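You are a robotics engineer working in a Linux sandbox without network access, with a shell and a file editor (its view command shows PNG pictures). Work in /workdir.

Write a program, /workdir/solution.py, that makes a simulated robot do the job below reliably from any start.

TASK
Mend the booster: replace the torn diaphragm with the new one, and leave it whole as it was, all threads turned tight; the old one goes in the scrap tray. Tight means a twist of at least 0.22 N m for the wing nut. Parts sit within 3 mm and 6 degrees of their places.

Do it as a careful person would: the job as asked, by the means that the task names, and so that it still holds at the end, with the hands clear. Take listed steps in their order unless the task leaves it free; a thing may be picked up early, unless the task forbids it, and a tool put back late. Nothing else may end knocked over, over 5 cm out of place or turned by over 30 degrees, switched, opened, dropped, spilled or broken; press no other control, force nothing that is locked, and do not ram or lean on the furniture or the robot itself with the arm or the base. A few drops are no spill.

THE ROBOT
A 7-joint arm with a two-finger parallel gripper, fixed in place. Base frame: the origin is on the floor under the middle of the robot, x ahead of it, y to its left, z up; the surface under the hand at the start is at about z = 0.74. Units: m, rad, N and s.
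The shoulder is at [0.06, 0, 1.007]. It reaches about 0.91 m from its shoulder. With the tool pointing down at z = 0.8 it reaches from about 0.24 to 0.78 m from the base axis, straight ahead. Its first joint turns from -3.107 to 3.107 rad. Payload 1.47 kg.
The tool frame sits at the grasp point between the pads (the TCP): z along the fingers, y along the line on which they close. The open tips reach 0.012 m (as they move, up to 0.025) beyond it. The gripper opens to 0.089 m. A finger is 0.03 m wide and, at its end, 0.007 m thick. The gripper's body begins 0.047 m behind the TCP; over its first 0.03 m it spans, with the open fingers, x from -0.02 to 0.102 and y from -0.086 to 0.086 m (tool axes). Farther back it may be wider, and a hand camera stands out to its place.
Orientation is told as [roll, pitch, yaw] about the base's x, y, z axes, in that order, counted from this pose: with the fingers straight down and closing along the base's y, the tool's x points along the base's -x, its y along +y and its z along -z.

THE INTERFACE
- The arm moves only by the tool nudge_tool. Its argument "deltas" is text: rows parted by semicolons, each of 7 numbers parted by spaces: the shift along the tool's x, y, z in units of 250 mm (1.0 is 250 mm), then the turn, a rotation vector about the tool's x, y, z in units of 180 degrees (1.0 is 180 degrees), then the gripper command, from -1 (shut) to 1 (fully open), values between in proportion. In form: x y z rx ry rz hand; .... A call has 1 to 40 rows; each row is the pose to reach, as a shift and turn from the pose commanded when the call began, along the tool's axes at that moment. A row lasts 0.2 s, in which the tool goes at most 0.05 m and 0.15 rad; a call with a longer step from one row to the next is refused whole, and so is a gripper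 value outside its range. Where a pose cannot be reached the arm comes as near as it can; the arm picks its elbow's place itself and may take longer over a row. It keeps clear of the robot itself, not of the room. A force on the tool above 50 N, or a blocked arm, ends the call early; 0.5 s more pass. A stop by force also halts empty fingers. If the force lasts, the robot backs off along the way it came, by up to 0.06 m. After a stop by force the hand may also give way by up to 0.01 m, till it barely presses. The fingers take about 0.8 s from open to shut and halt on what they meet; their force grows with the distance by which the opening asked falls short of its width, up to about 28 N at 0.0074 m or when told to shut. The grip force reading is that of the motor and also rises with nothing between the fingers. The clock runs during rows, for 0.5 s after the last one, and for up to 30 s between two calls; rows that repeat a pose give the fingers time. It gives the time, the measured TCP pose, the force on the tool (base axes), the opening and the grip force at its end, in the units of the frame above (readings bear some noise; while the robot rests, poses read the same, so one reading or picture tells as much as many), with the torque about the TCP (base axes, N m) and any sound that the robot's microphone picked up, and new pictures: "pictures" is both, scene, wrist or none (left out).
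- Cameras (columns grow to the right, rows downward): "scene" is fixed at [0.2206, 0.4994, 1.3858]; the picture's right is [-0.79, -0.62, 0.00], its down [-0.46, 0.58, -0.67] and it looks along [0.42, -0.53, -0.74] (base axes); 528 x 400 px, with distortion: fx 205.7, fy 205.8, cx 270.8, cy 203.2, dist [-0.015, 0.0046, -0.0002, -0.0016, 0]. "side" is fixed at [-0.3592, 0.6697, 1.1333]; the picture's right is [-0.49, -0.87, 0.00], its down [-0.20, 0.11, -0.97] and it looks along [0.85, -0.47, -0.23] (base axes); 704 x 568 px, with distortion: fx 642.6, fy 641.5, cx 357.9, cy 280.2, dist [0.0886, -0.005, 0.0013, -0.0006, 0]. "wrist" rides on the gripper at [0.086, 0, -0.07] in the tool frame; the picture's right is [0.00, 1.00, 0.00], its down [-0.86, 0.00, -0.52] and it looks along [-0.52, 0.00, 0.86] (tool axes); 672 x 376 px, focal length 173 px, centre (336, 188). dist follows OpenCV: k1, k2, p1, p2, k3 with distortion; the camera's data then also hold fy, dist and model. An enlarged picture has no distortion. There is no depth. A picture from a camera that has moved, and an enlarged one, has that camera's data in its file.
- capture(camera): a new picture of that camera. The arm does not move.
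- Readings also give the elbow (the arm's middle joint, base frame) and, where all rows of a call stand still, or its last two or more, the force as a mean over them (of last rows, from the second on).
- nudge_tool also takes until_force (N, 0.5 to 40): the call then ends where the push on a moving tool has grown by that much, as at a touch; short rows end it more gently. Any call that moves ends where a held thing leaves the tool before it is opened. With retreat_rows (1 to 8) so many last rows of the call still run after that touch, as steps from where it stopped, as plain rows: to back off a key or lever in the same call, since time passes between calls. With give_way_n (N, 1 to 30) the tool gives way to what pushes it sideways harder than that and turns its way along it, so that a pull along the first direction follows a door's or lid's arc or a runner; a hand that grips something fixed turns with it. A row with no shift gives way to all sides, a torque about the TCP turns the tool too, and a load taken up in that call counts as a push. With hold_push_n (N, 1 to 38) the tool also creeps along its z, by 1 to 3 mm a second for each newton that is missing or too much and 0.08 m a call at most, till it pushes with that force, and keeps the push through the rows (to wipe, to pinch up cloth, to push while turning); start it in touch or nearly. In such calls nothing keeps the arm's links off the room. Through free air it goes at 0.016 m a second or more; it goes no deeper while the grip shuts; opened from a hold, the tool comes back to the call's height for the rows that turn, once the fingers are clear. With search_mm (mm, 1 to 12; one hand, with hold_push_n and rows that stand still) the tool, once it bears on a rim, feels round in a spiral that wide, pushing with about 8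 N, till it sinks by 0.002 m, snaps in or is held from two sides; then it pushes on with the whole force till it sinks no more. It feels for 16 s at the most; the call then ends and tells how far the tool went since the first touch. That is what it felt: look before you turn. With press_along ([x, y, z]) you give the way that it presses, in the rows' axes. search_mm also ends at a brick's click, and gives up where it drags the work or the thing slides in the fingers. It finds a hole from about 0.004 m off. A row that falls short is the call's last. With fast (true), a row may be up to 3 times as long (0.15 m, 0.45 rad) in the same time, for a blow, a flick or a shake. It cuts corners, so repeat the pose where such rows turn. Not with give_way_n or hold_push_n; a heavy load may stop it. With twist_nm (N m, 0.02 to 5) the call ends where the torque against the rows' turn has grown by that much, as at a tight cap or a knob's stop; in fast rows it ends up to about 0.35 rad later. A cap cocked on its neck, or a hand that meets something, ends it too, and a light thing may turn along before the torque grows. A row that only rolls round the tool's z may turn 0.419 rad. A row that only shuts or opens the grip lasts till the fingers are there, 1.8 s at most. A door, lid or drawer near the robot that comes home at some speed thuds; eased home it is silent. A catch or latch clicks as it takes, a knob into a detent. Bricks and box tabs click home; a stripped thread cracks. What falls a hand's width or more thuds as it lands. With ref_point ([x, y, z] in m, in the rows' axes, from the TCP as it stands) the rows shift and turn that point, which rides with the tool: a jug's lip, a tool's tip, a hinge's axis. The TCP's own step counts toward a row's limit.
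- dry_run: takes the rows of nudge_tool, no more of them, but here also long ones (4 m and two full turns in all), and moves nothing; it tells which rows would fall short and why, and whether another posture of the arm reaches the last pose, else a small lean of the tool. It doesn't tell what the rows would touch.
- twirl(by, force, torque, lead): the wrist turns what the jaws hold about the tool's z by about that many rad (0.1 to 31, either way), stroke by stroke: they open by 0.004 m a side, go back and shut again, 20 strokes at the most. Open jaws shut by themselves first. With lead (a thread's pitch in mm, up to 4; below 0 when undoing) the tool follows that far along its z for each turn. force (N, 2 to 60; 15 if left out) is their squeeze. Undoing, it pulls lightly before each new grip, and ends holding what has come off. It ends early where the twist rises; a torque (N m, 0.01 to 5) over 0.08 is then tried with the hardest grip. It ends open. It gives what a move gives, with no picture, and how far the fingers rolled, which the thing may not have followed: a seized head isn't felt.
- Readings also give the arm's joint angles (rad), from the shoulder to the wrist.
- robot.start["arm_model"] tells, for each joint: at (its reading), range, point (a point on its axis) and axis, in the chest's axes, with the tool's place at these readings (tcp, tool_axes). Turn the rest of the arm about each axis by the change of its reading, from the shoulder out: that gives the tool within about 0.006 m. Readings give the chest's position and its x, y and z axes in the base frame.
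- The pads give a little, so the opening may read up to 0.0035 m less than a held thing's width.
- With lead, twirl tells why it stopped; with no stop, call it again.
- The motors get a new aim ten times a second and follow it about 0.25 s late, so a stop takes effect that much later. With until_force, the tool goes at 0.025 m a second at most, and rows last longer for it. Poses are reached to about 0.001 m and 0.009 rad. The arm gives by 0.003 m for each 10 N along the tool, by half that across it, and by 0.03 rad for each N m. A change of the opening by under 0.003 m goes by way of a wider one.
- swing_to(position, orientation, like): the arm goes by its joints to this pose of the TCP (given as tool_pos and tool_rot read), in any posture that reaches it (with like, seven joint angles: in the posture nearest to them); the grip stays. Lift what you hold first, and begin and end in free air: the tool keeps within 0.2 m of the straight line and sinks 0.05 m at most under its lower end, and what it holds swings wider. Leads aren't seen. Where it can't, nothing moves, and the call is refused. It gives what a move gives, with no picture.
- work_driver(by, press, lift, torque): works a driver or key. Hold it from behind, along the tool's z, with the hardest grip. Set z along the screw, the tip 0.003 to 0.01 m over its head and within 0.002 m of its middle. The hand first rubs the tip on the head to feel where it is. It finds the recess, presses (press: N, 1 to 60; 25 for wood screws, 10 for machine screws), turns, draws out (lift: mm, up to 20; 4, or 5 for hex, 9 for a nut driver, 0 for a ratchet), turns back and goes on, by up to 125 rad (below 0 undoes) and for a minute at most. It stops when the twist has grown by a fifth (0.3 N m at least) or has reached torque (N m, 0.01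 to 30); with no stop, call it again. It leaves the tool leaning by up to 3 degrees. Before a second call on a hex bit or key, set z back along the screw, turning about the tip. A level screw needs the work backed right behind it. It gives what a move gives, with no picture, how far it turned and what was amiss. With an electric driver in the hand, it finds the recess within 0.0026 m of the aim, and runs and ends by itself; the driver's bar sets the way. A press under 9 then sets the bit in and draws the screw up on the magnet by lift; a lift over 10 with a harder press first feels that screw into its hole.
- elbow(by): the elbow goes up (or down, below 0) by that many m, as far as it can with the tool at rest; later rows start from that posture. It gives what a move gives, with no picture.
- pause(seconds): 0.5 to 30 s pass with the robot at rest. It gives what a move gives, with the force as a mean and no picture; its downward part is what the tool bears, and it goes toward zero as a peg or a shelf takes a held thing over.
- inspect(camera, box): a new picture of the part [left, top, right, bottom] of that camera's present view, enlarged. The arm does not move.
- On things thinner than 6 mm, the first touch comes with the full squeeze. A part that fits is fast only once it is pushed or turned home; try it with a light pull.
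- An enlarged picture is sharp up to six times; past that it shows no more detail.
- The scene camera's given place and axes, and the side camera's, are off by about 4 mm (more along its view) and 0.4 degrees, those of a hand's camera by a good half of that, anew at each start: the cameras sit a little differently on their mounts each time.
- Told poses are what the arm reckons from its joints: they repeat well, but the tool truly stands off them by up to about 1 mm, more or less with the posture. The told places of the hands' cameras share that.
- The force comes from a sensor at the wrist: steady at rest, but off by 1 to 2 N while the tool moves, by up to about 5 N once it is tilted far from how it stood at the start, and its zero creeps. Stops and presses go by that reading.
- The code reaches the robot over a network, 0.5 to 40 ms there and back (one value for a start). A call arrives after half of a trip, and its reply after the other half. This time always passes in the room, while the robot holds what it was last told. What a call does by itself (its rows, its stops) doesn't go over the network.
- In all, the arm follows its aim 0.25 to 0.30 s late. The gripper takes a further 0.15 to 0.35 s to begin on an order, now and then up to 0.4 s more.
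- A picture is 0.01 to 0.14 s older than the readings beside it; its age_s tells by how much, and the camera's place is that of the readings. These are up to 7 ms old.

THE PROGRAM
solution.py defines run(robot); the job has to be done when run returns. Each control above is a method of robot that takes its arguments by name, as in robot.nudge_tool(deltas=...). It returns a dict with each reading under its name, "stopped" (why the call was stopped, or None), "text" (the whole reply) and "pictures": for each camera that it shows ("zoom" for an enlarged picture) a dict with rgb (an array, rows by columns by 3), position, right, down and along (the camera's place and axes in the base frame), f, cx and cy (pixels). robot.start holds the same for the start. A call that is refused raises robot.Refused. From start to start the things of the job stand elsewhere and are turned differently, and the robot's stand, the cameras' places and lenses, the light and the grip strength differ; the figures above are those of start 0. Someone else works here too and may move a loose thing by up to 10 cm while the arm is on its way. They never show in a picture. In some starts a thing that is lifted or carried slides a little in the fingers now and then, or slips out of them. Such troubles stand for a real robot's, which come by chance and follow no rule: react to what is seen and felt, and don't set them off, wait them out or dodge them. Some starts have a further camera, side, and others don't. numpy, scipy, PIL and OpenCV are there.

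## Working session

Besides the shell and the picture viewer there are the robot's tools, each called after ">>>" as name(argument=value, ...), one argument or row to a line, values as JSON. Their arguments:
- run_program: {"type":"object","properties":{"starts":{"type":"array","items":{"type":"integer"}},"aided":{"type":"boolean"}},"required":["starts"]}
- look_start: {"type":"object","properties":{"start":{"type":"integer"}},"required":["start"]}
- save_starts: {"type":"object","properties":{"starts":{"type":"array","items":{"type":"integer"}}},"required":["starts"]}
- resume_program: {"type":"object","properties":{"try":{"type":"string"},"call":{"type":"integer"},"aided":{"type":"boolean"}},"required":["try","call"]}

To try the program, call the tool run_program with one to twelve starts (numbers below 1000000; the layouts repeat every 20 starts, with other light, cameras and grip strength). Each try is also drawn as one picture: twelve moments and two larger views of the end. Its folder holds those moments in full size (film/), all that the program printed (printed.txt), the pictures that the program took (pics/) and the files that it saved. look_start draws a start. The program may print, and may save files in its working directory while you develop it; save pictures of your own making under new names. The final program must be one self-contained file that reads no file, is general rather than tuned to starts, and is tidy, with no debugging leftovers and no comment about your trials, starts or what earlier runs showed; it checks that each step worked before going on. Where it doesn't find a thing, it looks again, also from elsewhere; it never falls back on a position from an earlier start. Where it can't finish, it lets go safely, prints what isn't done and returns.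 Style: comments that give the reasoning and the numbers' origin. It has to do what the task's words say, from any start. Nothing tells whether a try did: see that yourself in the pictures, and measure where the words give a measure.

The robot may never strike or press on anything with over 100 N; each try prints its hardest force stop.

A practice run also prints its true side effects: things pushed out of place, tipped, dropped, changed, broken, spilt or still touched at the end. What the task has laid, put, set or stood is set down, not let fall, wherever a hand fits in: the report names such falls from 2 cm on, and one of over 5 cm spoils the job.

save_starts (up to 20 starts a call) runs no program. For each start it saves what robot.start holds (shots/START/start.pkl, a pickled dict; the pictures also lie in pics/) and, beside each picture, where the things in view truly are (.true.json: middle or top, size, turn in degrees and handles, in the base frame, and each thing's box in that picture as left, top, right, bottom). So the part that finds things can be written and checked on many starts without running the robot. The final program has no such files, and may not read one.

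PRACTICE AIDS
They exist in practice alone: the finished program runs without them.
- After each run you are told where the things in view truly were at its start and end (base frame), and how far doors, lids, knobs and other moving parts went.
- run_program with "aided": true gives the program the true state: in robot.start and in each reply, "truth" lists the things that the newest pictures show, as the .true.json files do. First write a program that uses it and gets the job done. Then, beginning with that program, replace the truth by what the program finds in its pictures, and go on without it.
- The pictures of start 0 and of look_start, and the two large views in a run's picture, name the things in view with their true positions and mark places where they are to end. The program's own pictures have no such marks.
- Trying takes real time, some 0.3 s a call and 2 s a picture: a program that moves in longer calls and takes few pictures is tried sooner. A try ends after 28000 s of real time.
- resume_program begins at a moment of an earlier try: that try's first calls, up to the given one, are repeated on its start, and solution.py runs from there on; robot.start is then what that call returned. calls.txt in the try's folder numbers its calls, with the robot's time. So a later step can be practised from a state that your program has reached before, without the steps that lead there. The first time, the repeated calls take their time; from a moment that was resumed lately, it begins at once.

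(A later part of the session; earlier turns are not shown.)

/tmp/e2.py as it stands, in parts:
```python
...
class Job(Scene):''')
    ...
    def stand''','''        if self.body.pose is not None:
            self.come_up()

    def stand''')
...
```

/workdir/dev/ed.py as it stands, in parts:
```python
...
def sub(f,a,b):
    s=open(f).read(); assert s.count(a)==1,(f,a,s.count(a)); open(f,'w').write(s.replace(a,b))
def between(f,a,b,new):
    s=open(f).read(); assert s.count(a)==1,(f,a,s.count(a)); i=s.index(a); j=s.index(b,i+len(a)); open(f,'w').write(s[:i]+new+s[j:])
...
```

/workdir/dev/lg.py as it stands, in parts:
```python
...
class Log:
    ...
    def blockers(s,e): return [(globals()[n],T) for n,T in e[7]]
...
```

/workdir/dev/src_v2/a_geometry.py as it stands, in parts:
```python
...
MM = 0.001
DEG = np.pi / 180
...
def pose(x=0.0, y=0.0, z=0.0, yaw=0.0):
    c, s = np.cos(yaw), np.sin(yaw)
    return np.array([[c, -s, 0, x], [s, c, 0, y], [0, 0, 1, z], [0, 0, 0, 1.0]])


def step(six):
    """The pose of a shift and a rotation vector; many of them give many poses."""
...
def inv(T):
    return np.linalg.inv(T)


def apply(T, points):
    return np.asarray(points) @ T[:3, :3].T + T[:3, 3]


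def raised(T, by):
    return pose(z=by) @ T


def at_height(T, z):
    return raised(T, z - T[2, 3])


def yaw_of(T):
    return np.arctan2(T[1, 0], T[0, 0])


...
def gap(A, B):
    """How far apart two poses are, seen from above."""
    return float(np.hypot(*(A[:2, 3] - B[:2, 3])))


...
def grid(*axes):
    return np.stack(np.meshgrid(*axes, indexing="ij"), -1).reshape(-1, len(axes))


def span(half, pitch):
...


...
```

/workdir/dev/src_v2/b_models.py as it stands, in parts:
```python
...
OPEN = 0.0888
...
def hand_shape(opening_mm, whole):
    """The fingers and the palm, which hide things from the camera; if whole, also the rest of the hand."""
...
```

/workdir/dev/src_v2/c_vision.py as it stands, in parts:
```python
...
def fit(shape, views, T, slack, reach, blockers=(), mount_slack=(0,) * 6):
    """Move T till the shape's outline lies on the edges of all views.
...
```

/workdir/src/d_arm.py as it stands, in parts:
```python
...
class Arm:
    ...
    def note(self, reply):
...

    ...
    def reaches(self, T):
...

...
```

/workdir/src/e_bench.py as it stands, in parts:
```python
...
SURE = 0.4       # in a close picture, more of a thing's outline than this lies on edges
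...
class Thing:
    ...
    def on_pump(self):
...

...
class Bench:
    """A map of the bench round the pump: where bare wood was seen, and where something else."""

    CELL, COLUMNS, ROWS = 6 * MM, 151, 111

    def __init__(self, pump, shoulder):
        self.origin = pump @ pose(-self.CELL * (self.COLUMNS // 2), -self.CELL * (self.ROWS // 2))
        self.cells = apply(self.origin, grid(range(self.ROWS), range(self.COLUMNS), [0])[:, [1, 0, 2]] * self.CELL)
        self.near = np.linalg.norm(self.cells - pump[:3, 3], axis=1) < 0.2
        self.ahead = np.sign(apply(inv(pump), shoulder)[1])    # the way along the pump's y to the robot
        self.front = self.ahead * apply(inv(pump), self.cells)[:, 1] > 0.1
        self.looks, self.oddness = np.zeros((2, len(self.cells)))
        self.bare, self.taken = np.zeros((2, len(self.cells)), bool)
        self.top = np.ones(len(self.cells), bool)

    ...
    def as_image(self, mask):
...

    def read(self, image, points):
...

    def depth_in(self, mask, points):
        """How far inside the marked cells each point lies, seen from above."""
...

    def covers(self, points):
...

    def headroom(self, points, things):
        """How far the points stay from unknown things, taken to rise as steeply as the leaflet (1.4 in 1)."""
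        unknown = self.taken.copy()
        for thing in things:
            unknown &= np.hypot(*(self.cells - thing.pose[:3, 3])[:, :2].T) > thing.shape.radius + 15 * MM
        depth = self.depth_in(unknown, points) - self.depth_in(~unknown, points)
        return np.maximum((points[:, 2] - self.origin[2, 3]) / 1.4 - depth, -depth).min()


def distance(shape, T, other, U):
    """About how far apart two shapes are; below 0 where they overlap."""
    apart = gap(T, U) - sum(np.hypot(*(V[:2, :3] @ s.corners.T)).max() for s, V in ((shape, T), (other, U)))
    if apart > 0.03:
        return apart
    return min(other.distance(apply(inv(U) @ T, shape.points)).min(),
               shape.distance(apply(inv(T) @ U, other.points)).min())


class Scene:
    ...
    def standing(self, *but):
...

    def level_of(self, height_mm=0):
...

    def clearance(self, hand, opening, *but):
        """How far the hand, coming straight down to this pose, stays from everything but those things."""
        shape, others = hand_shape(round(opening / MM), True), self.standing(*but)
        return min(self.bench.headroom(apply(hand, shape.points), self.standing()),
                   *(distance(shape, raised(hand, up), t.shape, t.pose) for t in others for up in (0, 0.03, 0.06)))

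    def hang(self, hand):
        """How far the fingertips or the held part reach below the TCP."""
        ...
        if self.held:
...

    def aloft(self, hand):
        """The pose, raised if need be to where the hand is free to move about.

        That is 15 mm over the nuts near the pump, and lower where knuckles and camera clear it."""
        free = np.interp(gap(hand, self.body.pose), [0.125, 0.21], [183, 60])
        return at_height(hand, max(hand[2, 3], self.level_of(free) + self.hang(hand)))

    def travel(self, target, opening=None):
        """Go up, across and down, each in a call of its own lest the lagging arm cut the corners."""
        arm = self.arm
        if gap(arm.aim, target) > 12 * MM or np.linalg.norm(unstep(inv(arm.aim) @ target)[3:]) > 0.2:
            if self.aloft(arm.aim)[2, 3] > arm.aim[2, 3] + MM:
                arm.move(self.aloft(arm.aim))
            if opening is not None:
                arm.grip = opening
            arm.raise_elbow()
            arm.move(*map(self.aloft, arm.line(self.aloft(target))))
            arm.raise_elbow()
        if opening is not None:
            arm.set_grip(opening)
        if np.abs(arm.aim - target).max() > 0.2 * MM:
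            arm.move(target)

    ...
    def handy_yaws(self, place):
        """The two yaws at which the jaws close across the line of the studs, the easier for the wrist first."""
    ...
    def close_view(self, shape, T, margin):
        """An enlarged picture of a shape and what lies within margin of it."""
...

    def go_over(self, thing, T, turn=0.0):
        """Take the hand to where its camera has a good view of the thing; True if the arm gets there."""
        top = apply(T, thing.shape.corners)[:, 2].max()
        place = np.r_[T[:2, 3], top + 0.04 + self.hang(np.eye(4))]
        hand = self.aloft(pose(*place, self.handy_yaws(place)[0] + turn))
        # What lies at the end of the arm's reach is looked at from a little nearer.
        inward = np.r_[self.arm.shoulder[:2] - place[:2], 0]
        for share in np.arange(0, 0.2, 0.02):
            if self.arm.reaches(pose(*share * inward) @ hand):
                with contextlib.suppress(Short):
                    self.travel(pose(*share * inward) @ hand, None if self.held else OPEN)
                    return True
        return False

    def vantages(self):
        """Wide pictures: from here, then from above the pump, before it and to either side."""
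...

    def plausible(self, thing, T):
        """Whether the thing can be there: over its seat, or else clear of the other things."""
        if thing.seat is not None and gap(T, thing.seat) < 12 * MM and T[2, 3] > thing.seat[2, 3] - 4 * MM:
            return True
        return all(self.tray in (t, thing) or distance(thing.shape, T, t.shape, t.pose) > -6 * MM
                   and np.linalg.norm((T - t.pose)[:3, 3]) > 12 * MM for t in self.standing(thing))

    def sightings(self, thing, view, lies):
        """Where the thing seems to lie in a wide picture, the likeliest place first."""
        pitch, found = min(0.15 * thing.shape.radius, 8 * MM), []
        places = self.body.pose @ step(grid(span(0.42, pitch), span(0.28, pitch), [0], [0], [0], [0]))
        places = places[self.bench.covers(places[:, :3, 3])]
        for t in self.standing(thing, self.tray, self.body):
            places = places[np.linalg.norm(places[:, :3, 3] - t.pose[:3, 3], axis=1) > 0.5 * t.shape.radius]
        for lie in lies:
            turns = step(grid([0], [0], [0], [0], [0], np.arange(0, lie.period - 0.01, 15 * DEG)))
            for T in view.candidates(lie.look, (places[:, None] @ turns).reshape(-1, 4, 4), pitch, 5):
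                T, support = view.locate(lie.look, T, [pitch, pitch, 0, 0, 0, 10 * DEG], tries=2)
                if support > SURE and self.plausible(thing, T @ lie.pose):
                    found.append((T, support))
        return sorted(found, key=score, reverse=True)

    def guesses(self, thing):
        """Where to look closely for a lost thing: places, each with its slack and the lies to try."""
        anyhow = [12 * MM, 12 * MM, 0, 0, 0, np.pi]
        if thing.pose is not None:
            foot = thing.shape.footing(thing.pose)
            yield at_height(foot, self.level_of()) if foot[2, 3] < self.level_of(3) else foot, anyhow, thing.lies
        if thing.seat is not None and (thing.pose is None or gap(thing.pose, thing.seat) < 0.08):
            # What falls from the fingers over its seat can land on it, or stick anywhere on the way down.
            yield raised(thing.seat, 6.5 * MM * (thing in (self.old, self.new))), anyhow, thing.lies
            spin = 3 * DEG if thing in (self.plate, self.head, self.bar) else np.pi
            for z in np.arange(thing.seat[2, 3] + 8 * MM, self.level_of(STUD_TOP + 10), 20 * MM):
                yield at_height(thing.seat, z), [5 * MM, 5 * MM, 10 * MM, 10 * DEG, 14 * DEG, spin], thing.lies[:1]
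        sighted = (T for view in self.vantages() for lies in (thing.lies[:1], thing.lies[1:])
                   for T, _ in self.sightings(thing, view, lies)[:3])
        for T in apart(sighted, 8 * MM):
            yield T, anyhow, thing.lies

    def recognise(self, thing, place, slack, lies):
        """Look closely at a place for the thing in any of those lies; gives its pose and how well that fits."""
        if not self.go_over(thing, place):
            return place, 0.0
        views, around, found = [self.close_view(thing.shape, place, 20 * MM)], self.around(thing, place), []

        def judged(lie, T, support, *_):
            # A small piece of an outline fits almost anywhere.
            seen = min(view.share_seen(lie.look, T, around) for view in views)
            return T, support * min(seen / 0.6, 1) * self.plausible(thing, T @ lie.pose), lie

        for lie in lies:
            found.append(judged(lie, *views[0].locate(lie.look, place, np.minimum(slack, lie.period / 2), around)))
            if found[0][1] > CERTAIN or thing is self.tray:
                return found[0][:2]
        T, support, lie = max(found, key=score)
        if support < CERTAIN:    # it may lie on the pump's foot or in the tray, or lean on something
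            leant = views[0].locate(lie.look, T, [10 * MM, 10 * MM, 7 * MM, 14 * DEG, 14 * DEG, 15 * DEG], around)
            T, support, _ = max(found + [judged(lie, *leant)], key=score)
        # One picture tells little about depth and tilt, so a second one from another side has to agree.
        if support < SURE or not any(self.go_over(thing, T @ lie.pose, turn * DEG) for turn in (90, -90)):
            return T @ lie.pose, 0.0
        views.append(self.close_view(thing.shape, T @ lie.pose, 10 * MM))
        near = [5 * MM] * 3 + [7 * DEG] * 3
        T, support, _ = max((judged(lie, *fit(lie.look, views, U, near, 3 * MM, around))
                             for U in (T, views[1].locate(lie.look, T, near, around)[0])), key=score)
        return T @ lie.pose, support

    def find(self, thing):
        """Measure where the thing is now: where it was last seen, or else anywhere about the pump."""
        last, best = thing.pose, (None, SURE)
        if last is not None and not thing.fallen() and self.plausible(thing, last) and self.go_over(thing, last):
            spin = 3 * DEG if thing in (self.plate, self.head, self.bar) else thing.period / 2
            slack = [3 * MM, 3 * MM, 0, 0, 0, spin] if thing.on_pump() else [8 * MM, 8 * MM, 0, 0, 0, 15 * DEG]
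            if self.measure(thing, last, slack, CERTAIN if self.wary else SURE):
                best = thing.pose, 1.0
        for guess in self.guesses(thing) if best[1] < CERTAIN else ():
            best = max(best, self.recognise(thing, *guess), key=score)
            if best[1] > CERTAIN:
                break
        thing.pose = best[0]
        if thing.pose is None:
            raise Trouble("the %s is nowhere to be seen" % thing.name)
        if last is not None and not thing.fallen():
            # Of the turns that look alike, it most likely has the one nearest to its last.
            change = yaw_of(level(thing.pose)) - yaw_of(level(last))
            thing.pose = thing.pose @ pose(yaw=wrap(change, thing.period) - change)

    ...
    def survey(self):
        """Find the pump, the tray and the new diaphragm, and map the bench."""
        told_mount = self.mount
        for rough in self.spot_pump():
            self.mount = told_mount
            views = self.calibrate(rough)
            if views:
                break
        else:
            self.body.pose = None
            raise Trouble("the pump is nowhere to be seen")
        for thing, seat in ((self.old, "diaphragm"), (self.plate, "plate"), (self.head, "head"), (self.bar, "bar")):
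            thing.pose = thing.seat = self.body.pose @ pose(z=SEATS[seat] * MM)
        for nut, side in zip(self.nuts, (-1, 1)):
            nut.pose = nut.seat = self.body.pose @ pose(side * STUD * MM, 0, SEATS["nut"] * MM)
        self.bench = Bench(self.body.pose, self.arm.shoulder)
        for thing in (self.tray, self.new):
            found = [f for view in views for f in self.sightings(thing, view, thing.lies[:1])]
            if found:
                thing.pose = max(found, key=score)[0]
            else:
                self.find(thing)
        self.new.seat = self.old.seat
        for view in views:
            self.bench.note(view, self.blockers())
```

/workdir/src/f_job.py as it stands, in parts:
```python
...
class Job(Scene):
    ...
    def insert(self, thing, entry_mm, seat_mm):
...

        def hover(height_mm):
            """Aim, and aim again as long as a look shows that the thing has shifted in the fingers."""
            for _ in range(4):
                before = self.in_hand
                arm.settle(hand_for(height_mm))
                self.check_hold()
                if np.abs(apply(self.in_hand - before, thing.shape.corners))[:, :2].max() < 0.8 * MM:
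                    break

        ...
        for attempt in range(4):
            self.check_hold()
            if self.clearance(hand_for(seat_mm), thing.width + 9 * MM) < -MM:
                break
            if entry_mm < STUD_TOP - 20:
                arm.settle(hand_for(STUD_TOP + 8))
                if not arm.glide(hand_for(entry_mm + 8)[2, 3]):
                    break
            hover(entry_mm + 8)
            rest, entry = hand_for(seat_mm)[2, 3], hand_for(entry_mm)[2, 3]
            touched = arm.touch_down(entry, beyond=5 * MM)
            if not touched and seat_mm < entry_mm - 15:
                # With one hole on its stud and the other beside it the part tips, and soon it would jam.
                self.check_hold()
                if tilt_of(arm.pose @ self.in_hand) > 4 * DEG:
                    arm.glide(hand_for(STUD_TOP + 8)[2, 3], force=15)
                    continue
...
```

```bash
cd /workdir; sed -n 300,560p src/f_job.py
```

```text
                    if 8 * MM < width < 60 * MM and np.linalg.norm((right - left)[::2]) < 0.4 * width:
                        yield tips @ pose(0, (left[1] + right[1]) / 2, tip_reach(width)), width, depth[0]

    def best_lean(self, thing, in_hand, width):
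        """The lean at which the hand sets the thing down most nearly upright, and the tilt that is then left."""
        up = np.c_[-np.sin(LEANS), 0 * LEANS, np.cos(LEANS)]
        low, hand = ((points @ up.T).min(0) for points in (apply(in_hand, thing.shape.corners),
                                                           hand_shape(round(width / MM), True).corners))
        tilts = np.where(low < hand + 2 * MM, np.arccos(np.clip(up @ in_hand[:3, 2], -1, 1)), np.pi)
        return LEANS[tilts.argmin()], tilts.min()

    def pick_up_fallen(self, thing):
        """Grip a fallen thing so that it can be turned far enough, leaning no more than that takes."""
        arm, options = self.arm, []
        for hand, width, depth in self.pinches(thing):
            if arm.reaches(hand) and arm.reaches(self.aloft(level(hand))):
                left = self.best_lean(thing, inv(hand) @ thing.pose, width)[1]
                cost = max(left, 30 * DEG) + 0.2 * tilt_of(hand) + 0.02 * abs(arm.wrist_at(hand)) - depth / MM * DEG
                options.append((cost, hand, width))
        for _, hand, width in sorted(options, key=lambda option: option[0]):
            opening = width + 12 * MM
            if min(self.clearance(hand, opening, thing),
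                   distance(hand_shape(round(opening / MM), True), hand, thing.shape, thing.pose)) > 2 * MM:
                break
        else:
            return False
        self.travel(self.aloft(level(hand)), opening)
        arm.move(self.aloft(hand))
        arm.settle(raised(hand, 30 * MM))
        if not arm.glide(hand[2, 3]):
            raise Trouble("the fingers met something beside the fallen %s" % thing.name)
        arm.set_grip(0)
        if arm.opening < 5 * MM:
            raise Trouble("the fingers missed the fallen %s" % thing.name)
        self.lift(thing)
        self.come_up()
        return True

    def turning_places(self, thing):
        """Poses at which the leaning hand has room to set the held thing down, and the thing to tip over."""
        arm, lean = self.arm, leaning(self.best_lean(thing, self.in_hand, self.arm.load)[0])
        height = -min(thing.shape.lowest(lean @ self.in_hand), hand_shape(round(arm.load / MM), True).lowest(lean) - 2.5 * MM)
        for room, spot, yaw in itertools.product((1, 0.5, 0.2), self.spots(), span(180, 15)[1:] * DEG + yaw_of(self.body.pose)):
            hand = raised(pose(*spot, yaw) @ lean, height)
            # The wrist must not lean toward the shoulder, which would bring it low. It is to stay in front
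            # of the pump, and short of the bench's ends, where the forearm meets nothing.
            x, y, _ = apply(inv(self.body.pose) @ hand, [0, 0, 0.3])
            if (self.bench.ahead * y > 0.11 and self.bench.covers(apply(self.body.pose, [[x, self.bench.ahead * 0.12, 0]]))[0]
                    and (apply(hand, [0, 0, arm.wrist_up]) - arm.shoulder) @ hand[:3, 2] > -0.03
                    and arm.reaches(hand) and arm.reaches(self.aloft(level(hand)))):
                lands = at_height(thing.shape.toppled(hand @ self.in_hand), spot[2])
                if (all(self.has_room(thing, T, room) for T in (lands, hand @ self.in_hand))
                        and all(self.clearance(T, OPEN) > 12 * MM * room for T in (hand, level(hand)))):
                    yield hand

    def turn_over(self, thing):
        """Set down a thing that was gripped as it fell, as nearly upright as the hand can lean."""
        arm = self.arm
        for hand in itertools.islice(apart(self.turning_places(thing)), 3):
            with contextlib.suppress(Short):
                self.travel(self.aloft(level(hand)))
                arm.move(self.aloft(hand))
                arm.settle(raised(hand, 20 * MM))
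                arm.touch_down(hand[2, 3], beyond=MM)
            if np.linalg.norm((arm.pose - hand)[:3, 3]) < 8 * MM:
                self.release(20 * MM)
                thing.pose = at_height(thing.shape.toppled(thing.pose), self.level_of())
                return
            self.come_up()
        raise Trouble("the hand has no room to turn the %s over" % thing.name)

    def push_over(self, thing):
        """Tip a thing that stands on its edge with the shut fingers, onto its underside if there is room."""
        arm, foot = self.arm, thing.shape.footing(thing.pose)
        height = apply(thing.pose, thing.shape.corners)[:, 2].max() - foot[2, 3]
        back = np.ptp(thing.shape.corners[:, 2]) / 2 + PAD + 5 * MM
        for way, turn in grid((0, np.pi), np.arange(4) * np.pi / 2):
            line = foot @ pose(z=0.7 * height + tip_reach(0), yaw=np.arctan2(*thing.pose[1::-1, 2]) + way)
            start, end = (line @ pose(x, yaw=turn) for x in (back, -0.2 * height))
            if all(arm.reaches(T) and self.clearance(T, 0, thing) > 2 * MM for T in (start, end)):
                self.travel(self.aloft(start), 0.0)
                if arm.glide(start[2, 3]) and not arm.follow([end], pace=3 * MM, until_force=arm.TOUCH):
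                    arm.aim = arm.pose
                self.come_up()
                return
        raise Trouble("the hand has no room to tip the %s over" % thing.name)

    # ---- the wing nuts ----

    def over_stud(self, nut, yaw):
        """The hand's pose for gripping a nut on its stud."""
        return pose(*nut.seat[:2, 3], nut.pose[2, 3], yaw) @ nut.grasp()

    def regrip(self, nut, way):
        """Let go, turn back past the wings to make room for a stroke that way (1: undoing), and grip the hub again."""
        arm = self.arm
        start = self.over_stud(nut, yaw_of(level(arm.aim)))
        rows = [(arm.aim, NUT_ROOM), (start, NUT_ROOM)]
        if way * arm.wrist_at(arm.aim) < -0.8:
            rows += arm.rolls(start, -way * np.pi, 0, NUT_ROOM)
        arm.load = None
        if not arm.send(rows + [rows[-1], (rows[-1][0], 0)]) or abs(arm.opening - nut.width) > 3 * MM:
            raise Trouble("the fingers missed the %s" % nut.name)

    def turn_nut(self, nut, angle, rest=0, **options):
        """Turn the gripped nut (above 0: undoing) and follow its thread."""
        arm, before = self.arm, self.arm.aim
        rise = max(angle / (2 * np.pi) * PITCH, min(nut.seat[2, 3] - nut.pose[2, 3], 0))
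        rows = arm.rolls(before, angle, rise, 0)
        arm.send(rows + rows[-1:] * rest, **options)
        turned = angle / 2 + wrap(yaw_of(inv(before) @ arm.aim) - angle / 2)
        nut.pose = raised(nut.pose @ pose(yaw=turned), rise * turned / angle)

    def stroke(self, nut, way, most=np.pi, **options):
        """Turn the nut that way till the wrist stands a quarter turn from its middle."""
        room = np.pi / 2 + way * self.arm.wrist_at(self.arm.aim)
        self.turn_nut(nut, way * np.clip(room, 0.01, most), **options)

    def holds_to_thread(self):
        """Pull lightly. The arm gives by 1 mm for 2 N, so a nut on its thread stays, and a free one comes along."""
        arm = self.arm
        start, z, force = arm.aim, arm.pose[2, 3], arm.force[2]
        arm.follow([raised(start, 4 * MM)], rest=2)
        holds = arm.pose[2, 3] < z + 2 * MM and arm.force[2] < force - 2.5
        arm.follow([start])
        return holds

    def unscrew(self, nut):
        """Undo the gripped nut in half turns till it comes free."""
        arm = self.arm
        for _ in range(24):
            self.stroke(nut, 1)
            nut.pose = at_height(nut.pose, min(nut.pose[2, 3], self.level_of(THREAD_TOP)))
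            start = arm.aim
            if nut.pose[2, 3] > self.level_of(THREAD_TOP - 0.6) and not self.holds_to_thread():
                # A nut may catch on the plain tip and stop the move, and come along all the same.
                arm.glide(start[2, 3] + 12 * MM, force=9)
                if arm.pose[2, 3] > start[2, 3] + 3 * MM:
                    nut.pose = level(arm.pose) @ inv(nut.grasp())
                    return
                arm.follow([start])
            self.regrip(nut, 1)
        raise Trouble("the %s does not come off" % nut.name)

    def screw_on(self, nut):
        """Set the nut on its stud and run it down to the bar by counted turns.

        The bar rests on the head's boss alone, so a nut that went on till it met resistance would tip it."""
        arm = self.arm
        self.take(nut)
        self.insert(nut, STUD_TOP, THREAD_TOP)
        # The first half turn is made about the stud, leaning on it, however the nut lies in the fingers.
        axis, start = pose(*nut.seat[:2, 3]), raised(arm.aim, -1.5 * MM)
        arm.follow([axis @ pose(yaw=-k * np.pi / 23, z=-k * PITCH / 46) @ inv(axis) @ start for k in range(24)])
        nut.pose = pose(*nut.seat[:2, 3], self.level_of(THREAD_TOP) - PITCH / 2, yaw_of(level(arm.pose @ self.in_hand)))
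        self.held, threaded = None, False
        for strokes in range(20):
            self.regrip(nut, -1)
            self.stroke(nut, -1, twist_nm=TIGHT)
            threaded = threaded or self.holds_to_thread()
            if not threaded and strokes == 2:
                raise Trouble("the %s did not take the thread" % nut.name)
            if not threaded:
                nut.pose = at_height(nut.pose, self.level_of(THREAD_TOP))
            if nut.pose[2, 3] < nut.seat[2, 3] + PITCH / 2:
                arm.set_grip(NUT_ROOM)
                arm.move(self.aloft(arm.aim))
                return
        raise Trouble("the %s binds before it is down" % nut.name)

    def tighten(self, nut):
        """Turn the nut in small steps till it bears the twist with the hand at rest."""
        arm = self.arm
        self.go_over(nut, nut.pose)
        if not self.measure(nut, nut.pose, [1.6 * MM, 1.6 * MM, 1.6 * MM, 0, 0, 45 * DEG]):
            raise Trouble("the %s is not on its stud" % nut.name)
        hands = [self.over_stud(nut, yaw_of(nut.pose) + turn) for turn in (0, np.pi)]
        hand = min(hands, key=lambda T: abs(arm.wrist_at(T) + 0.6))
        self.travel(self.aloft(hand), NUT_ROOM)
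        arm.settle(raised(hand, 26 * MM))
        if not arm.glide(hand[2, 3]):
            raise Trouble("the fingers met something beside the %s" % nut.name)
        zero = self.mean_twist()
        self.shut_on(nut)
        # The hub slips between the pads by 0.3 rad before the wings bear on them.
        self.turn_nut(nut, -0.2)
        for _ in range(150):
            # The twist grows by about 0.5 N m a radian, and by 4 against a nut that is tight already.
            self.turn_nut(nut, -0.08 if arm.twist - zero < TIGHT - 0.1 else -0.04, rest=2)
            if arm.twist - zero > TIGHT - 0.05 and self.mean_twist() - zero > TIGHT:
                arm.set_grip(NUT_ROOM)
                arm.move(self.aloft(arm.aim))
                return
            if arm.wrist_at(arm.aim) > arm.WRIST_ROOM - 0.2:
                self.regrip(nut, -1)
        raise Trouble("the %s does not get tight" % nut.name)

    def mean_twist(self):
        """The mean of four readings; single ones scatter by 0.07 N m while the wings bear on the pads."""
        return np.mean([self.arm.twist] + [self.robot.pause(seconds=0.5)["wrist_torque"][2] for _ in range(3)])

    # ---- the whole ----

    def let_go(self):
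        """After trouble: set down what is held, open the fingers and come clear."""
        arm = self.arm
        if self.held and arm.load:
            arm.glide(self.aloft(arm.aim)[2, 3], force=15)
            self.park(self.held)
        elif self.held:
            # The search for a fallen thing starts straight below the fingers.
            thing, self.held = self.held, None
            thing.pose = at_height(level(arm.pose @ self.in_hand), self.level_of())
            if thing.on_pump():
                thing.pose = at_height(thing.seat, self.level_of(THREAD_TOP)) if thing in self.nuts else thing.seat
        arm.set_grip(min(max(arm.opening + 9 * MM, 30 * MM), OPEN))
        if self.body.pose is not None:
            self.come_up()

    def stand_clear(self):
        place = self.body.pose[:3, 3] + [0, 0, 0.3]
        place[:2] += 0.25 * (self.arm.shoulder - place)[:2]
        self.travel(pose(*place, self.handy_yaws(place)[0]))

    def steps(self):
        first, second = self.nuts
        return ([("look round", self.survey)]
                + [("take off the " + t.name, functools.partial(self.take_off, t))
                   for t in (first, second, self.bar, self.head, self.plate)]
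                + [("put the torn diaphragm in the tray", functools.partial(self.scrap, self.old))]
                + [("put on the " + t.name, functools.partial(self.put_on, t))
                   for t in (self.new, self.plate, self.head, self.bar)]
                + [("screw on the " + t.name, functools.partial(self.screw_on, t)) for t in self.nuts]
                + [("tighten the " + t.name, functools.partial(self.tighten, t)) for t in (first, second, first)]
                + [("stand clear", self.stand_clear)])


def run(robot):
    job = Job(robot)
    todo, failures = job.steps(), 0
    while todo and failures < 5:
        name, action = todo[0]
        job.wary = failures > 0
        try:
            if failures:
                job.let_go()
            action()
            todo, failures = todo[1:], 0
        except (Trouble, robot.Refused) as why:
            print("Could not %s: %s" % (name, why))
            failures += 1
    if todo:
        with contextlib.suppress(Trouble, robot.Refused):
            job.let_go()
        print("Not done: " + "; ".join(name for name, _ in todo))
    else:
        print("The booster is mended.")
```

```bash
cd /workdir; cat dev/debug.py; cat dev/ed.py; cat dev/build.sh; cat dev/resume.py; cat dev/ov.py; cat dev/drops.py; cat /tmp/plan.py
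```

```text
# ======== development logging ========
import pickle, time, sys
np.set_printoptions(suppress=True, precision=2, linewidth=200)
_S = {'t': 0, 'n': 0, 'calls': 0, 'job': None, 'truth': None, 'depth': 0}
_print = print
_F = open('log.txt', 'w')
def _p(*a): _print('%6.1f c%-3d' % (_S['t'], _S['calls']) + '  ' * _S['depth'], *a, file=_F, flush=True)
def print(*a): _print(*a); _p('>>', *a)
def _rel(T):
    j = _S['job']
    if j is not None and j.body.pose is not None: T = inv(j.body.pose) @ T
    return '(%.1f %.1f %.1f y%.1f t%.1f)' % (*T[:3, 3] * 1e3, yaw_of(level(T)) / DEG, tilt_of(T) / DEG)
_names = {id(v): k for k, v in list(globals().items()) if isinstance(v, Shape)}
_seen_from = Shape.seen_from
def _sf(self, T):
    m = _seen_from(self, T); m.base = (self, T); return m
Shape.seen_from = _sf
def _base(shape, T):
    if hasattr(shape, 'base'): return _names[id(shape.base[0])], T @ shape.base[1]
    return _names[id(shape)], T
_vinit = View.__init__
def _vi(self, picture, hand, opening, mount, white):
    _vinit(self, picture, hand, opening, mount, white); _S['n'] += 1; self.n = _S['n']
    cv2.imwrite('view%03d.jpg' % self.n, picture['rgb'][:, :, ::-1], [cv2.IMWRITE_JPEG_QUALITY, 97])
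    _log.append(('view', self.n, dict(f=picture['f'], cx=picture['cx'], cy=picture['cy']), hand, opening, mount, white, _S['truth']))
View.__init__ = _vi
_log = []
_locate = View.locate
def _lo(self, shape, T, slack, blockers=(), **k):
    R, q = _locate(self, shape, T, slack, blockers, **k); name, U = _base(shape, R)
    _log.append(('locate', self.n, name, _base(shape, T)[1], U, q, slack, [(_names[id(s)], B) for s, B in blockers], self.camera))
    if self.f > 200 or q > 0.5: _p('  locate v%d %s %s q%.2f moved %s' % (self.n, name, _rel(U), q, unstep(inv(T) @ R) * ([1e3] * 3 + [1 / DEG] * 3)))
    return R, q
View.locate = _lo
def _wrap(cls, name, after=None):
    f = getattr(cls, name)
    def g(self, *a, **k):
        tag = ' '.join(x.name if isinstance(x, Thing) else _rel(x) if getattr(x, 'shape', 0) == (4, 4) else '%.4f' % x if isinstance(x, float) else '' for x in a)
        if after is None: _p(name, tag)
        _S['depth'] += 1
        try: r = f(self, *a, **k)
        finally: _S['depth'] -= 1
        if after: _p(name, tag, '->', r if isinstance(r, (bool, np.bool_, float)) else '', after(self, r))
        return r
    setattr(cls, name, g)
def _side(a): return apply(inv(pose(*a.shoulder, a.bearing(a.pose))), a.elbow)[1]
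def _st(a, r): return '%s F%s Tz%.2f w%.1f j7 %.2f el %.2f' % (_rel(a.pose), a.force.round(1), a.twist, a.opening * 1e3, a.wrist, _side(a))
_re = Arm.raise_elbow
def _re2(a):
    s, T = _side(a), a.pose; _re(a)
    if abs(s) > 0.09: _p('elbow %.2f -> %.2f' % (s, _side(a)), 'tool moved', unstep(inv(T) @ a.pose) * 1e3)
Arm.raise_elbow = _re2
for _n in 'take_off pick_up park scrap put_on screw_on tighten unscrew find pick_up_fallen turn_over push_over let_go insert stand_clear survey set_down'.split(): _wrap(Job, _n)
for _n in 'touch_down glide feel_in settle'.split(): _wrap(Arm, _n, _st)
for _n in 'shut_on holds_to_thread turn_nut'.split(): _wrap(Job, _n, lambda j, r: _st(j.arm, r))
_wrap(Job, 'recognise', lambda j, r: _rel(r[0]) + ' q%.2f' % r[1])
_wrap(Job, 'mean_twist', lambda j, r: '')
_wrap(Job, 'check_hold', lambda j, r: str(unstep(j.in_hand) * ([1e3] * 3 + [1 / DEG] * 3)) + _tr(j.held))
_wrap(Job, 'calibrate', lambda j, r: 'pump %s mount %s' % (unstep(j.body.pose) * ([1e3] * 3 + [1 / DEG] * 3), unstep(inv(_S['mount0']) @ j.mount) * 1e3))
_wrap(Job, 'best_grasp', lambda j, r: str(unstep(r[0]) * ([1e3] * 3 + [1 / DEG] * 3)) + ' w%.0f %s' % (r[1] * 1e3, r[2]))
def _tr(thing):
    if not _S['truth']: return ''
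    nm = {'new diaphragm': 'diaphragm'}.get(thing.name, 'wing nut' if 'nut' in thing.name else thing.name)
    return ' truth ' + ' '.join('%s y%s t%s' % (t.get('centre'), t['yaw'], t.get('tilt')) for t in _S['truth'] if t['name'] == nm)
class _Robot:
    def __init__(s, r): s.r = r; s.start = _S['start']; s.Refused = r.Refused
    def __getattr__(s, name):
        def call(**k):
            _S['calls'] += 1; rep = getattr(s.r, name)(**k); _S['t'] = rep.get('time', _S['t'])
            if rep.get('truth'): _S['truth'] = rep['truth']
            extra = [l for l in rep['text'].split('\n') if l.split(':')[0] not in ('time', 'tool_pos', 'tool_rot', 'force', 'mean force', 'wrist_torque', 'opening', 'finger_force', 'joint angles', 'elbow', 'chest position', 'chest axes', "joints allow a turn about the tool's z of")]
            extra = [l for l in extra if "row's line" not in l and name == 'nudge_tool']
            if extra: _p('  !!', extra)
            return rep
        return call
_jinit = Scene.__init__
def _ji(self, robot):
    _jinit(self, robot); _S['job'] = self; _S['mount0'] = self.mount
Scene.__init__ = _ji
def _state(j):
    return dict(calls=_S['calls'], n=_S['n'], start={k: v for k, v in _S['start'].items() if k not in ('pictures', 'truth')},
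        picture={k: v for k, v in j.picture.items() if k != 'rgb'},
        job={k: getattr(j, k) for k in ('mount', 'white')}, arm={k: v for k, v in j.arm.__dict__.items() if k != 'robot'},
        things=[{k: v for k, v in t.__dict__.items() if k not in ('shape', 'look', 'lies', 'handles')} for t in j.things],
        bench=None if j.bench is None else {k: getattr(j.bench, k).astype('f2' if k in ('looks', 'oddness') else bool) for k in ('bare', 'taken', 'top', 'looks', 'oddness')})
_steps = Job.steps
def _st2(self):
    def wrapped(i, f):
        def g():
            if i not in _S.setdefault('dumped', set()) and not self.held:
                _S['dumped'].add(i); pickle.dump(_state(self), open('state%02d.pkl' % i, 'wb')); _p('== step', i)
            return f()
        return g
    return [(n, wrapped(i, f)) for i, (n, f) in enumerate(_steps(self))][_S.get('first', 0):]
Job.steps = _st2
_run = run
def run(robot):
    t0 = time.process_time(); _S.setdefault('start', robot.start)
    try: _run(_Robot(robot))
    finally:
        j = _S['job']; pickle.dump(_log, open('log.pkl', 'wb')); print('cpu %.0f' % (time.process_time() - t0))
        if j.bench: cv2.imwrite('bench.png', j.bench.as_image(j.bench.bare)[::-1] * 255 + j.bench.as_image(j.bench.taken)[::-1] * 100)
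import re
def sub(f,a,b):
    s=open(f).read(); assert s.count(a)==1,(f,a,s.count(a)); open(f,'w').write(s.replace(a,b))
def between(f,a,b,new):
    s=open(f).read(); assert s.count(a)==1,(f,a,s.count(a)); i=s.index(a); j=s.index(b,i+len(a)); open(f,'w').write(s[:i]+new+s[j:])
A,B,C,D,E,F=['/workdir/src/'+n for n in ('a_geometry.py','b_models.py','c_vision.py','d_arm.py','e_bench.py','f_job.py')]
#!/bin/bash
# build.sh [final]
cd /workdir
python3 - "$@" <<'PY'
import glob,sys
s='\n\n\n'.join(open(f).read().strip('\n') for f in sorted(glob.glob('src/*.py')))+'\n'
if 'final' not in sys.argv: s+=open('dev/debug.py').read()
for a in sys.argv[1:]:
    if a.endswith('.py'): s+=open(a).read()
open('solution.py','w').write(s); compile(s,'solution.py','exec'); print(len(s.split('\n')),'lines')
PY
# resume.py RUN STEP [extra.py...] : build a solution.py that goes on from that step
import sys,pickle,base64,glob,subprocess
run=sorted(glob.glob('/workdir/runs/%s*'%sys.argv[1]),key=len)[0]; i=int(sys.argv[2])
raw=open('%s/state%02d.pkl'%(run,i),'rb').read(); st=pickle.loads(raw)
open('/tmp/resume_part.py','w').write('''
import base64
_R = pickle.loads(base64.b64decode(%r))
_S.update(first=%d, calls=_R['calls'], n=_R['n'], start=dict(_R['start'], pictures={'wrist': dict(_R['picture'], rgb=np.full((376, 672, 3), 100, 'u1'))}))
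_ji2 = Job.__init__
def _ji3(self, robot):
    _ji2(self, robot); self.__dict__.update(_R['job']); self.arm.__dict__.update(_R['arm'])
    for t, d in zip(self.things, _R['things']):
        t.__dict__.update({k: v for k, v in d.items() if k in ('pose', 'seat')})
    if _R['bench']:
        self.bench = Bench(self.body.pose, self.arm.shoulder); self.bench.__dict__.update({k: v.astype(getattr(self.bench, k).dtype) for k, v in _R['bench'].items()})
        self.bench.top = cv2.morphologyEx(np.pad(self.bench.as_image(self.bench.bare), 14), cv2.MORPH_CLOSE, np.ones((27, 27)))[14:-14, 14:-14].ravel() > 0
Job.__init__ = _ji3
'''%(base64.b64encode(raw),i))
subprocess.run(['/workdir/dev/build.sh','/tmp/resume_part.py']+sys.argv[3:]); print('resume',run.split('/')[-1],'call',st['calls'])
# ov.py cols width RUN:N ... : overlays of what locate found
exec(open('/workdir/dev/lg.py').read())
ims=[]
for a in sys.argv[3:]:
    run,n=a.split(':'); raw=n.endswith('r'); n=int(n.rstrip('r')); g=Log(run); v=g.view(n); ls=sorted(g.loc(n),key=lambda e:-e[5])[:1]
    ims.append(draw(v,[] if raw else [(globals()[e[2]],e[4],g.blockers(e)) for e in ls],scale=1.5,text=a+' '+' '.join('%s %.2f'%(e[2],e[5]) for e in ls)))
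sheet(ims,int(sys.argv[1]),w=int(sys.argv[2]))

# practice: let parts fall on purpose, then recover them
_rng = None
def _drop(j, thing, mode):
    a = j.arm; a_wary = j.wary
    _p('#### DROP', thing.name, mode)
    if mode == 'real':
        j.take(thing)
        share = _rng.uniform(0, 0.8)
        T = a.aim.copy(); T[:2, 3] = share * T[:2, 3] + (1 - share) * j.body.pose[:2, 3] + _rng.normal(size=2) * 0.004
        j.travel(j.aloft(T))
    else:
        j.find(thing)
        if thing is j.bar:
            j.take(thing); j.come_up()
            hand = next(iter(j.free_places(thing))) @ inv(j.in_hand)
            j.travel(j.aloft(hand)); a.move(raised(hand, 0.022) @ step([0, 0, 0, 50 * DEG * _rng.choice([-1, 1]), 0, 0]))
        else:
            opts = [o for o in j.pinches(thing) if tilt_of(o[0]) > (30 if mode == 'flip' else 0) * DEG and a.reaches(o[0]) and a.reaches(j.aloft(level(o[0])))]
            _rng.shuffle(opts)
            _pin, _bl = j.pinches, j.best_lean
            j.pinches = lambda t: opts; j.best_lean = lambda *k: (0, _rng.uniform(1, 3))
            try: ok = j.pick_up_fallen(thing)
            finally: del j.pinches, j.best_lean
            if not ok: j.take(thing); j.come_up()
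            j.best_lean = lambda *k: (76 * DEG, 0)
            try: hand = next(j.turning_places(thing))
            finally: del j.best_lean
            hand = raised(hand, _rng.uniform(0.0, 0.03))
            j.travel(j.aloft(level(hand))); a.move(j.aloft(hand)); a.move(hand)
    a.load = None; a.send([(a.aim, OPEN)] * 3)
    raise Trouble('practice drop')
_steps4 = Job.steps
def _st4(self):
    global _rng
    _rng = np.random.default_rng(int(self.arm.shoulder[0] * 1e6) + int(abs(self.arm.pose[1, 3]) * 1e6) + SEED)
    out = _steps4(self)[:max(0, 7 - _S.get('first', 0))]
    for name, mode in PLAN:
        thing = self.nuts[int(name[-1])] if 'nut' in name else getattr(self, name)
        def trial(thing=thing, mode=mode, once=[]):
            if thing.name in _S.setdefault('lost', set()): return
            once.append(1)
            if len(once) == 1: _drop(self, thing, mode)
            if len(once) == 4: _S['lost'].add(thing.name); print('FAILED', thing.name, mode); return
            self.wary = True
            self.take(thing); self.park(thing); self.wary = False; self.find(thing); _p('#### OK', thing.name, _tr(thing))
        out.append(('practise %s %s' % (name, mode), functools.partial(trial, once=[])))
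    return out
Job.steps = _st4

SEED = 0
PLAN = [('plate', 'flip'), ('head', 'flip'), ('nut0', 'any'), ('bar', 'any'), ('nut1', 'flip'), ('head', 'any'), ('plate', 'any')]
_tp = Job.turning_places
def _tp2(self, thing):
    for hand in _tp(self, thing):
        rows = [self.aloft(level(hand)), self.aloft(hand), hand]
        six = [unstep(inv(self.arm.aim @ FLIP) @ T @ FLIP) for T in rows]
        r = self.robot.dry_run(deltas=';'.join(' '.join('%.5f' % v for v in (*s[:3] / .25, *s[3:] / np.pi, -1)) for s in six))
        _p('DRY', {k: v for k, v in r.items() if k != 'pictures'})
        yield hand
Job.turning_places = _tp2
```

```bash
cd /workdir; cat > /tmp/e.py <<'EOF'
exec(open('/workdir/dev/ed.py').read())
between(E, '    def headroom(self, points, things):', '\n\ndef distance(', '''    def headroom(self, points, things):
        """How far the points stay from unknown things, which are taken to rise toward the back as the leaflet does."""
        unknown = self.taken.copy()
        for thing in things:
            unknown &= np.hypot(*(self.cells - thing.pose[:3, 3])[:, :2].T) > thing.shape.radius + 15 * MM
        from_front = self.as_image(unknown)[::-self.ahead]
        behind_foot = (np.cumsum(from_front, axis=0) * from_front * self.CELL)[::-self.ahead]
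        depth = self.read(cv2.dilate(behind_foot.astype(np.float32), np.ones((1, 5))), points)
        height = np.maximum(points[:, 2] - self.origin[2, 3], 0)
        return (height / self.SLOPE - depth + self.depth_in(~unknown, points)).min()

    def side_room(self, points):
        """How far the points stay from the sides of the work place, beyond which tall things may stand."""
        return self.HALF_WIDTH - np.abs(apply(inv(self.origin), points)[:, 0] - self.CELL * (self.COLUMNS // 2)).max()
''')
sub(E, '''    CELL, COLUMNS, ROWS = 6 * MM, 151, 111
''', '''    CELL, COLUMNS, ROWS = 6 * MM, 151, 111
    SLOPE = 1.4          # the leaflet behind the pump rises by this much in 1
    HALF_WIDTH = 0.40    # this far to either side of the pump the map is good
''')
sub(E, 'self.ahead = np.sign(apply(inv(pump), shoulder)[1])  ', 'self.ahead = int(np.sign(apply(inv(pump), shoulder)[1]))  ')
sub(E, '''        return min(self.bench.headroom(apply(hand, shape.points), self.standing()),
''', '''        points = apply(hand, shape.points)
        return min(self.bench.headroom(points, self.standing()), self.bench.side_room(points),
''')
between(E, '    def aloft(self, hand):', '    def travel(', '''    def aloft(self, hand):
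        """The pose, raised if need be to where the hand is free to move about.

        That is 15 mm over the nuts near the pump, and lower where knuckles and camera clear it."""
        free = np.interp(gap(hand, self.body.pose), [0.125, 0.21], [183, 60])
        hand = at_height(hand, max(hand[2, 3], self.level_of(free) + self.hang(hand)))
        if self.bench is None:
            return hand
        room = self.bench.headroom(apply(hand, OPEN_HAND.points), self.standing())
        return raised(hand, max(15 * MM - room, 0) * Bench.SLOPE)

''')
between(E, '    def go_over(self, thing, T, turn=0.0):', '    def plausible(', '''    def hover(self, place, turn=0.0):
        """Take the fingertips, or what they hold, to a place in free air; True if the arm gets there."""
        place = place + [0, 0, self.hang(np.eye(4))]
        # What lies at the end of the arm's reach is looked at from a little nearer.
        inward = np.r_[self.arm.shoulder[:2] - place[:2], 0]
        for share, yaw in itertools.product(np.arange(0, 0.2, 0.02), self.handy_yaws(place)):
            hand = self.aloft(pose(*place + share * inward, yaw + turn))
            if self.arm.reaches(hand) and self.bench.side_room(apply(hand, OPEN_HAND.corners)) > 0:
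                with contextlib.suppress(Short):
                    self.travel(hand, None if self.held else OPEN)
                    return True
        return False

    def go_over(self, thing, T, turn=0.0):
        """Take the hand to where its camera sees the whole thing, and sees it large."""
        top = apply(T, thing.shape.corners)[:, 2].max()
        return self.hover(np.r_[T[:2, 3], top + (0.15 if thing is self.tray else 0.04)], turn)

    def lookouts(self, thing):
        """Places, each with a picture of the bench round it: the thing's last place, then by the pump."""
        spots = list(apply(self.body.pose, [(x, self.bench.ahead * 0.06, 0) for x in (0, -0.22, 0.22)]))
        for spot in spots if thing.pose is None else [thing.pose[:3, 3]] + spots:
            place = pose(*spot[:2], self.level_of(), yaw_of(self.body.pose))
            for turn in (0, np.pi / 2):
                if self.hover(raised(place, 0.18)[:3, 3], turn):
                    yield place, self.close_view(thing.shape, place, np.array([0.14, 0.14, 0]))

''')
between(E, '    def sightings(self, thing, view, lies):', '        for t in self.standing(thing, self.tray, self.body):', '''    def sightings(self, thing, view, lies, place, half_size):
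        """Where on the bench round a place the thing seems to lie, the likeliest pose first."""
        pitch, found = min(0.15 * thing.shape.radius, 8 * MM), []
        places = place @ step(grid(*(span(half, pitch) for half in half_size), [0], [0], [0], [0]))
        places = places[self.bench.covers(places[:, :3, 3])]
''')
sub(E, '''        sighted = (T for view in self.vantages() for lies in (thing.lies[:1], thing.lies[1:])
                   for T, _ in self.sightings(thing, view, lies)[:3])
''', '''        # Someone may have moved it by up to 0.1 m, and what falls does not roll much farther.
        sighted = (T for place, view in self.lookouts(thing) for lies in (thing.lies[:1], thing.lies[1:])
                   for T, _ in self.sightings(thing, view, lies, place, (0.15, 0.15))[:3])
''')
sub(E, '''        if support < SURE or not any(self.go_over(thing, T @ lie.pose, turn * DEG) for turn in (90, -90)):
''', '''        if support < SURE or not self.go_over(thing, T @ lie.pose, np.pi / 2):
''')
sub(E, '''            slack = [3 * MM, 3 * MM, 0, 0, 0, spin] if thing.on_pump() else [8 * MM, 8 * MM, 0, 0, 0, 15 * DEG]
''', '''            shift = (30 if thing is self.tray else 8) * MM
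            slack = [3 * MM, 3 * MM, 0, 0, 0, spin] if thing.on_pump() else [shift, shift, 0, 0, 0, 15 * DEG]
''')
between(E, '        for thing in (self.tray, self.new):\n            found', 'zzzz' if 0 else '        self.new.seat = self.old.seat', '''        for thing in (self.tray, self.new):
            # Of what seems to be the thing in one picture, that counts which fits all of them best.
            found = [fit(thing.look, views, T, [4 * MM, 4 * MM, 0, 0, 0, 4 * DEG], 3 * MM, self.blockers(thing))
                     for view in views for T, _ in self.sightings(thing, view, thing.lies[:1], self.body.pose, (0.4, 0.25))]
            thing.pose = max(found, key=score)[0] if found else None
''')
sub(E, '''        self.new.seat = self.old.seat
        for view in views:
            self.bench.note(view, self.blockers())''', '''        for view in views:
            self.bench.note(view, self.blockers())
        for thing in (self.tray, self.new):
            if thing.pose is None:
                self.find(thing)
        self.new.seat = self.old.seat''')
s=open(B).read()+'''

OPEN_HAND = hand_shape(round(OPEN / MM), True)
'''
open(B,'w').write(s)
sub(F, '        def hover(height_mm):', '        def take_aim(height_mm):')
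sub(F, '            hover(entry_mm + 8)', '            take_aim(entry_mm + 8)')
sub('/workdir/dev/debug.py', '''if "row's line" not in l and''', '''if "row's line" not in l and 'stops so far' not in l and''')
EOF
python3 /tmp/e.py; dev/build.sh; cat dev/lg.py
```

```text
1816 lines
exec(open('/workdir/dev/env.py').read())
class Log:
    def __init__(s,run):
        s.dir=sorted(glob.glob('/workdir/runs/%s*'%run),key=len)[0]; s.L=pickle.load(open(s.dir+'/log.pkl','rb'))
        s.v={e[1]:e for e in s.L if e[0]=='view'}
    def view(s,n):
        e=s.v[n]; pic=dict(e[2],rgb=cv2.imread(s.dir+'/view%03d.jpg'%n)[:,:,::-1].copy())
        v=View(pic,e[3],e[4],e[5],e[6]); v.truth=e[7]; v.opening=e[4]
        for l in s.loc(n): v.camera=l[8]
        return v
    def loc(s,n): return [e for e in s.L if e[0]=='locate' and e[1]==n]
    def blockers(s,e): return [(globals()[n],T) for n,T in e[7]]
U6=np.array([1e3]*3+[1/DEG]*3)
```

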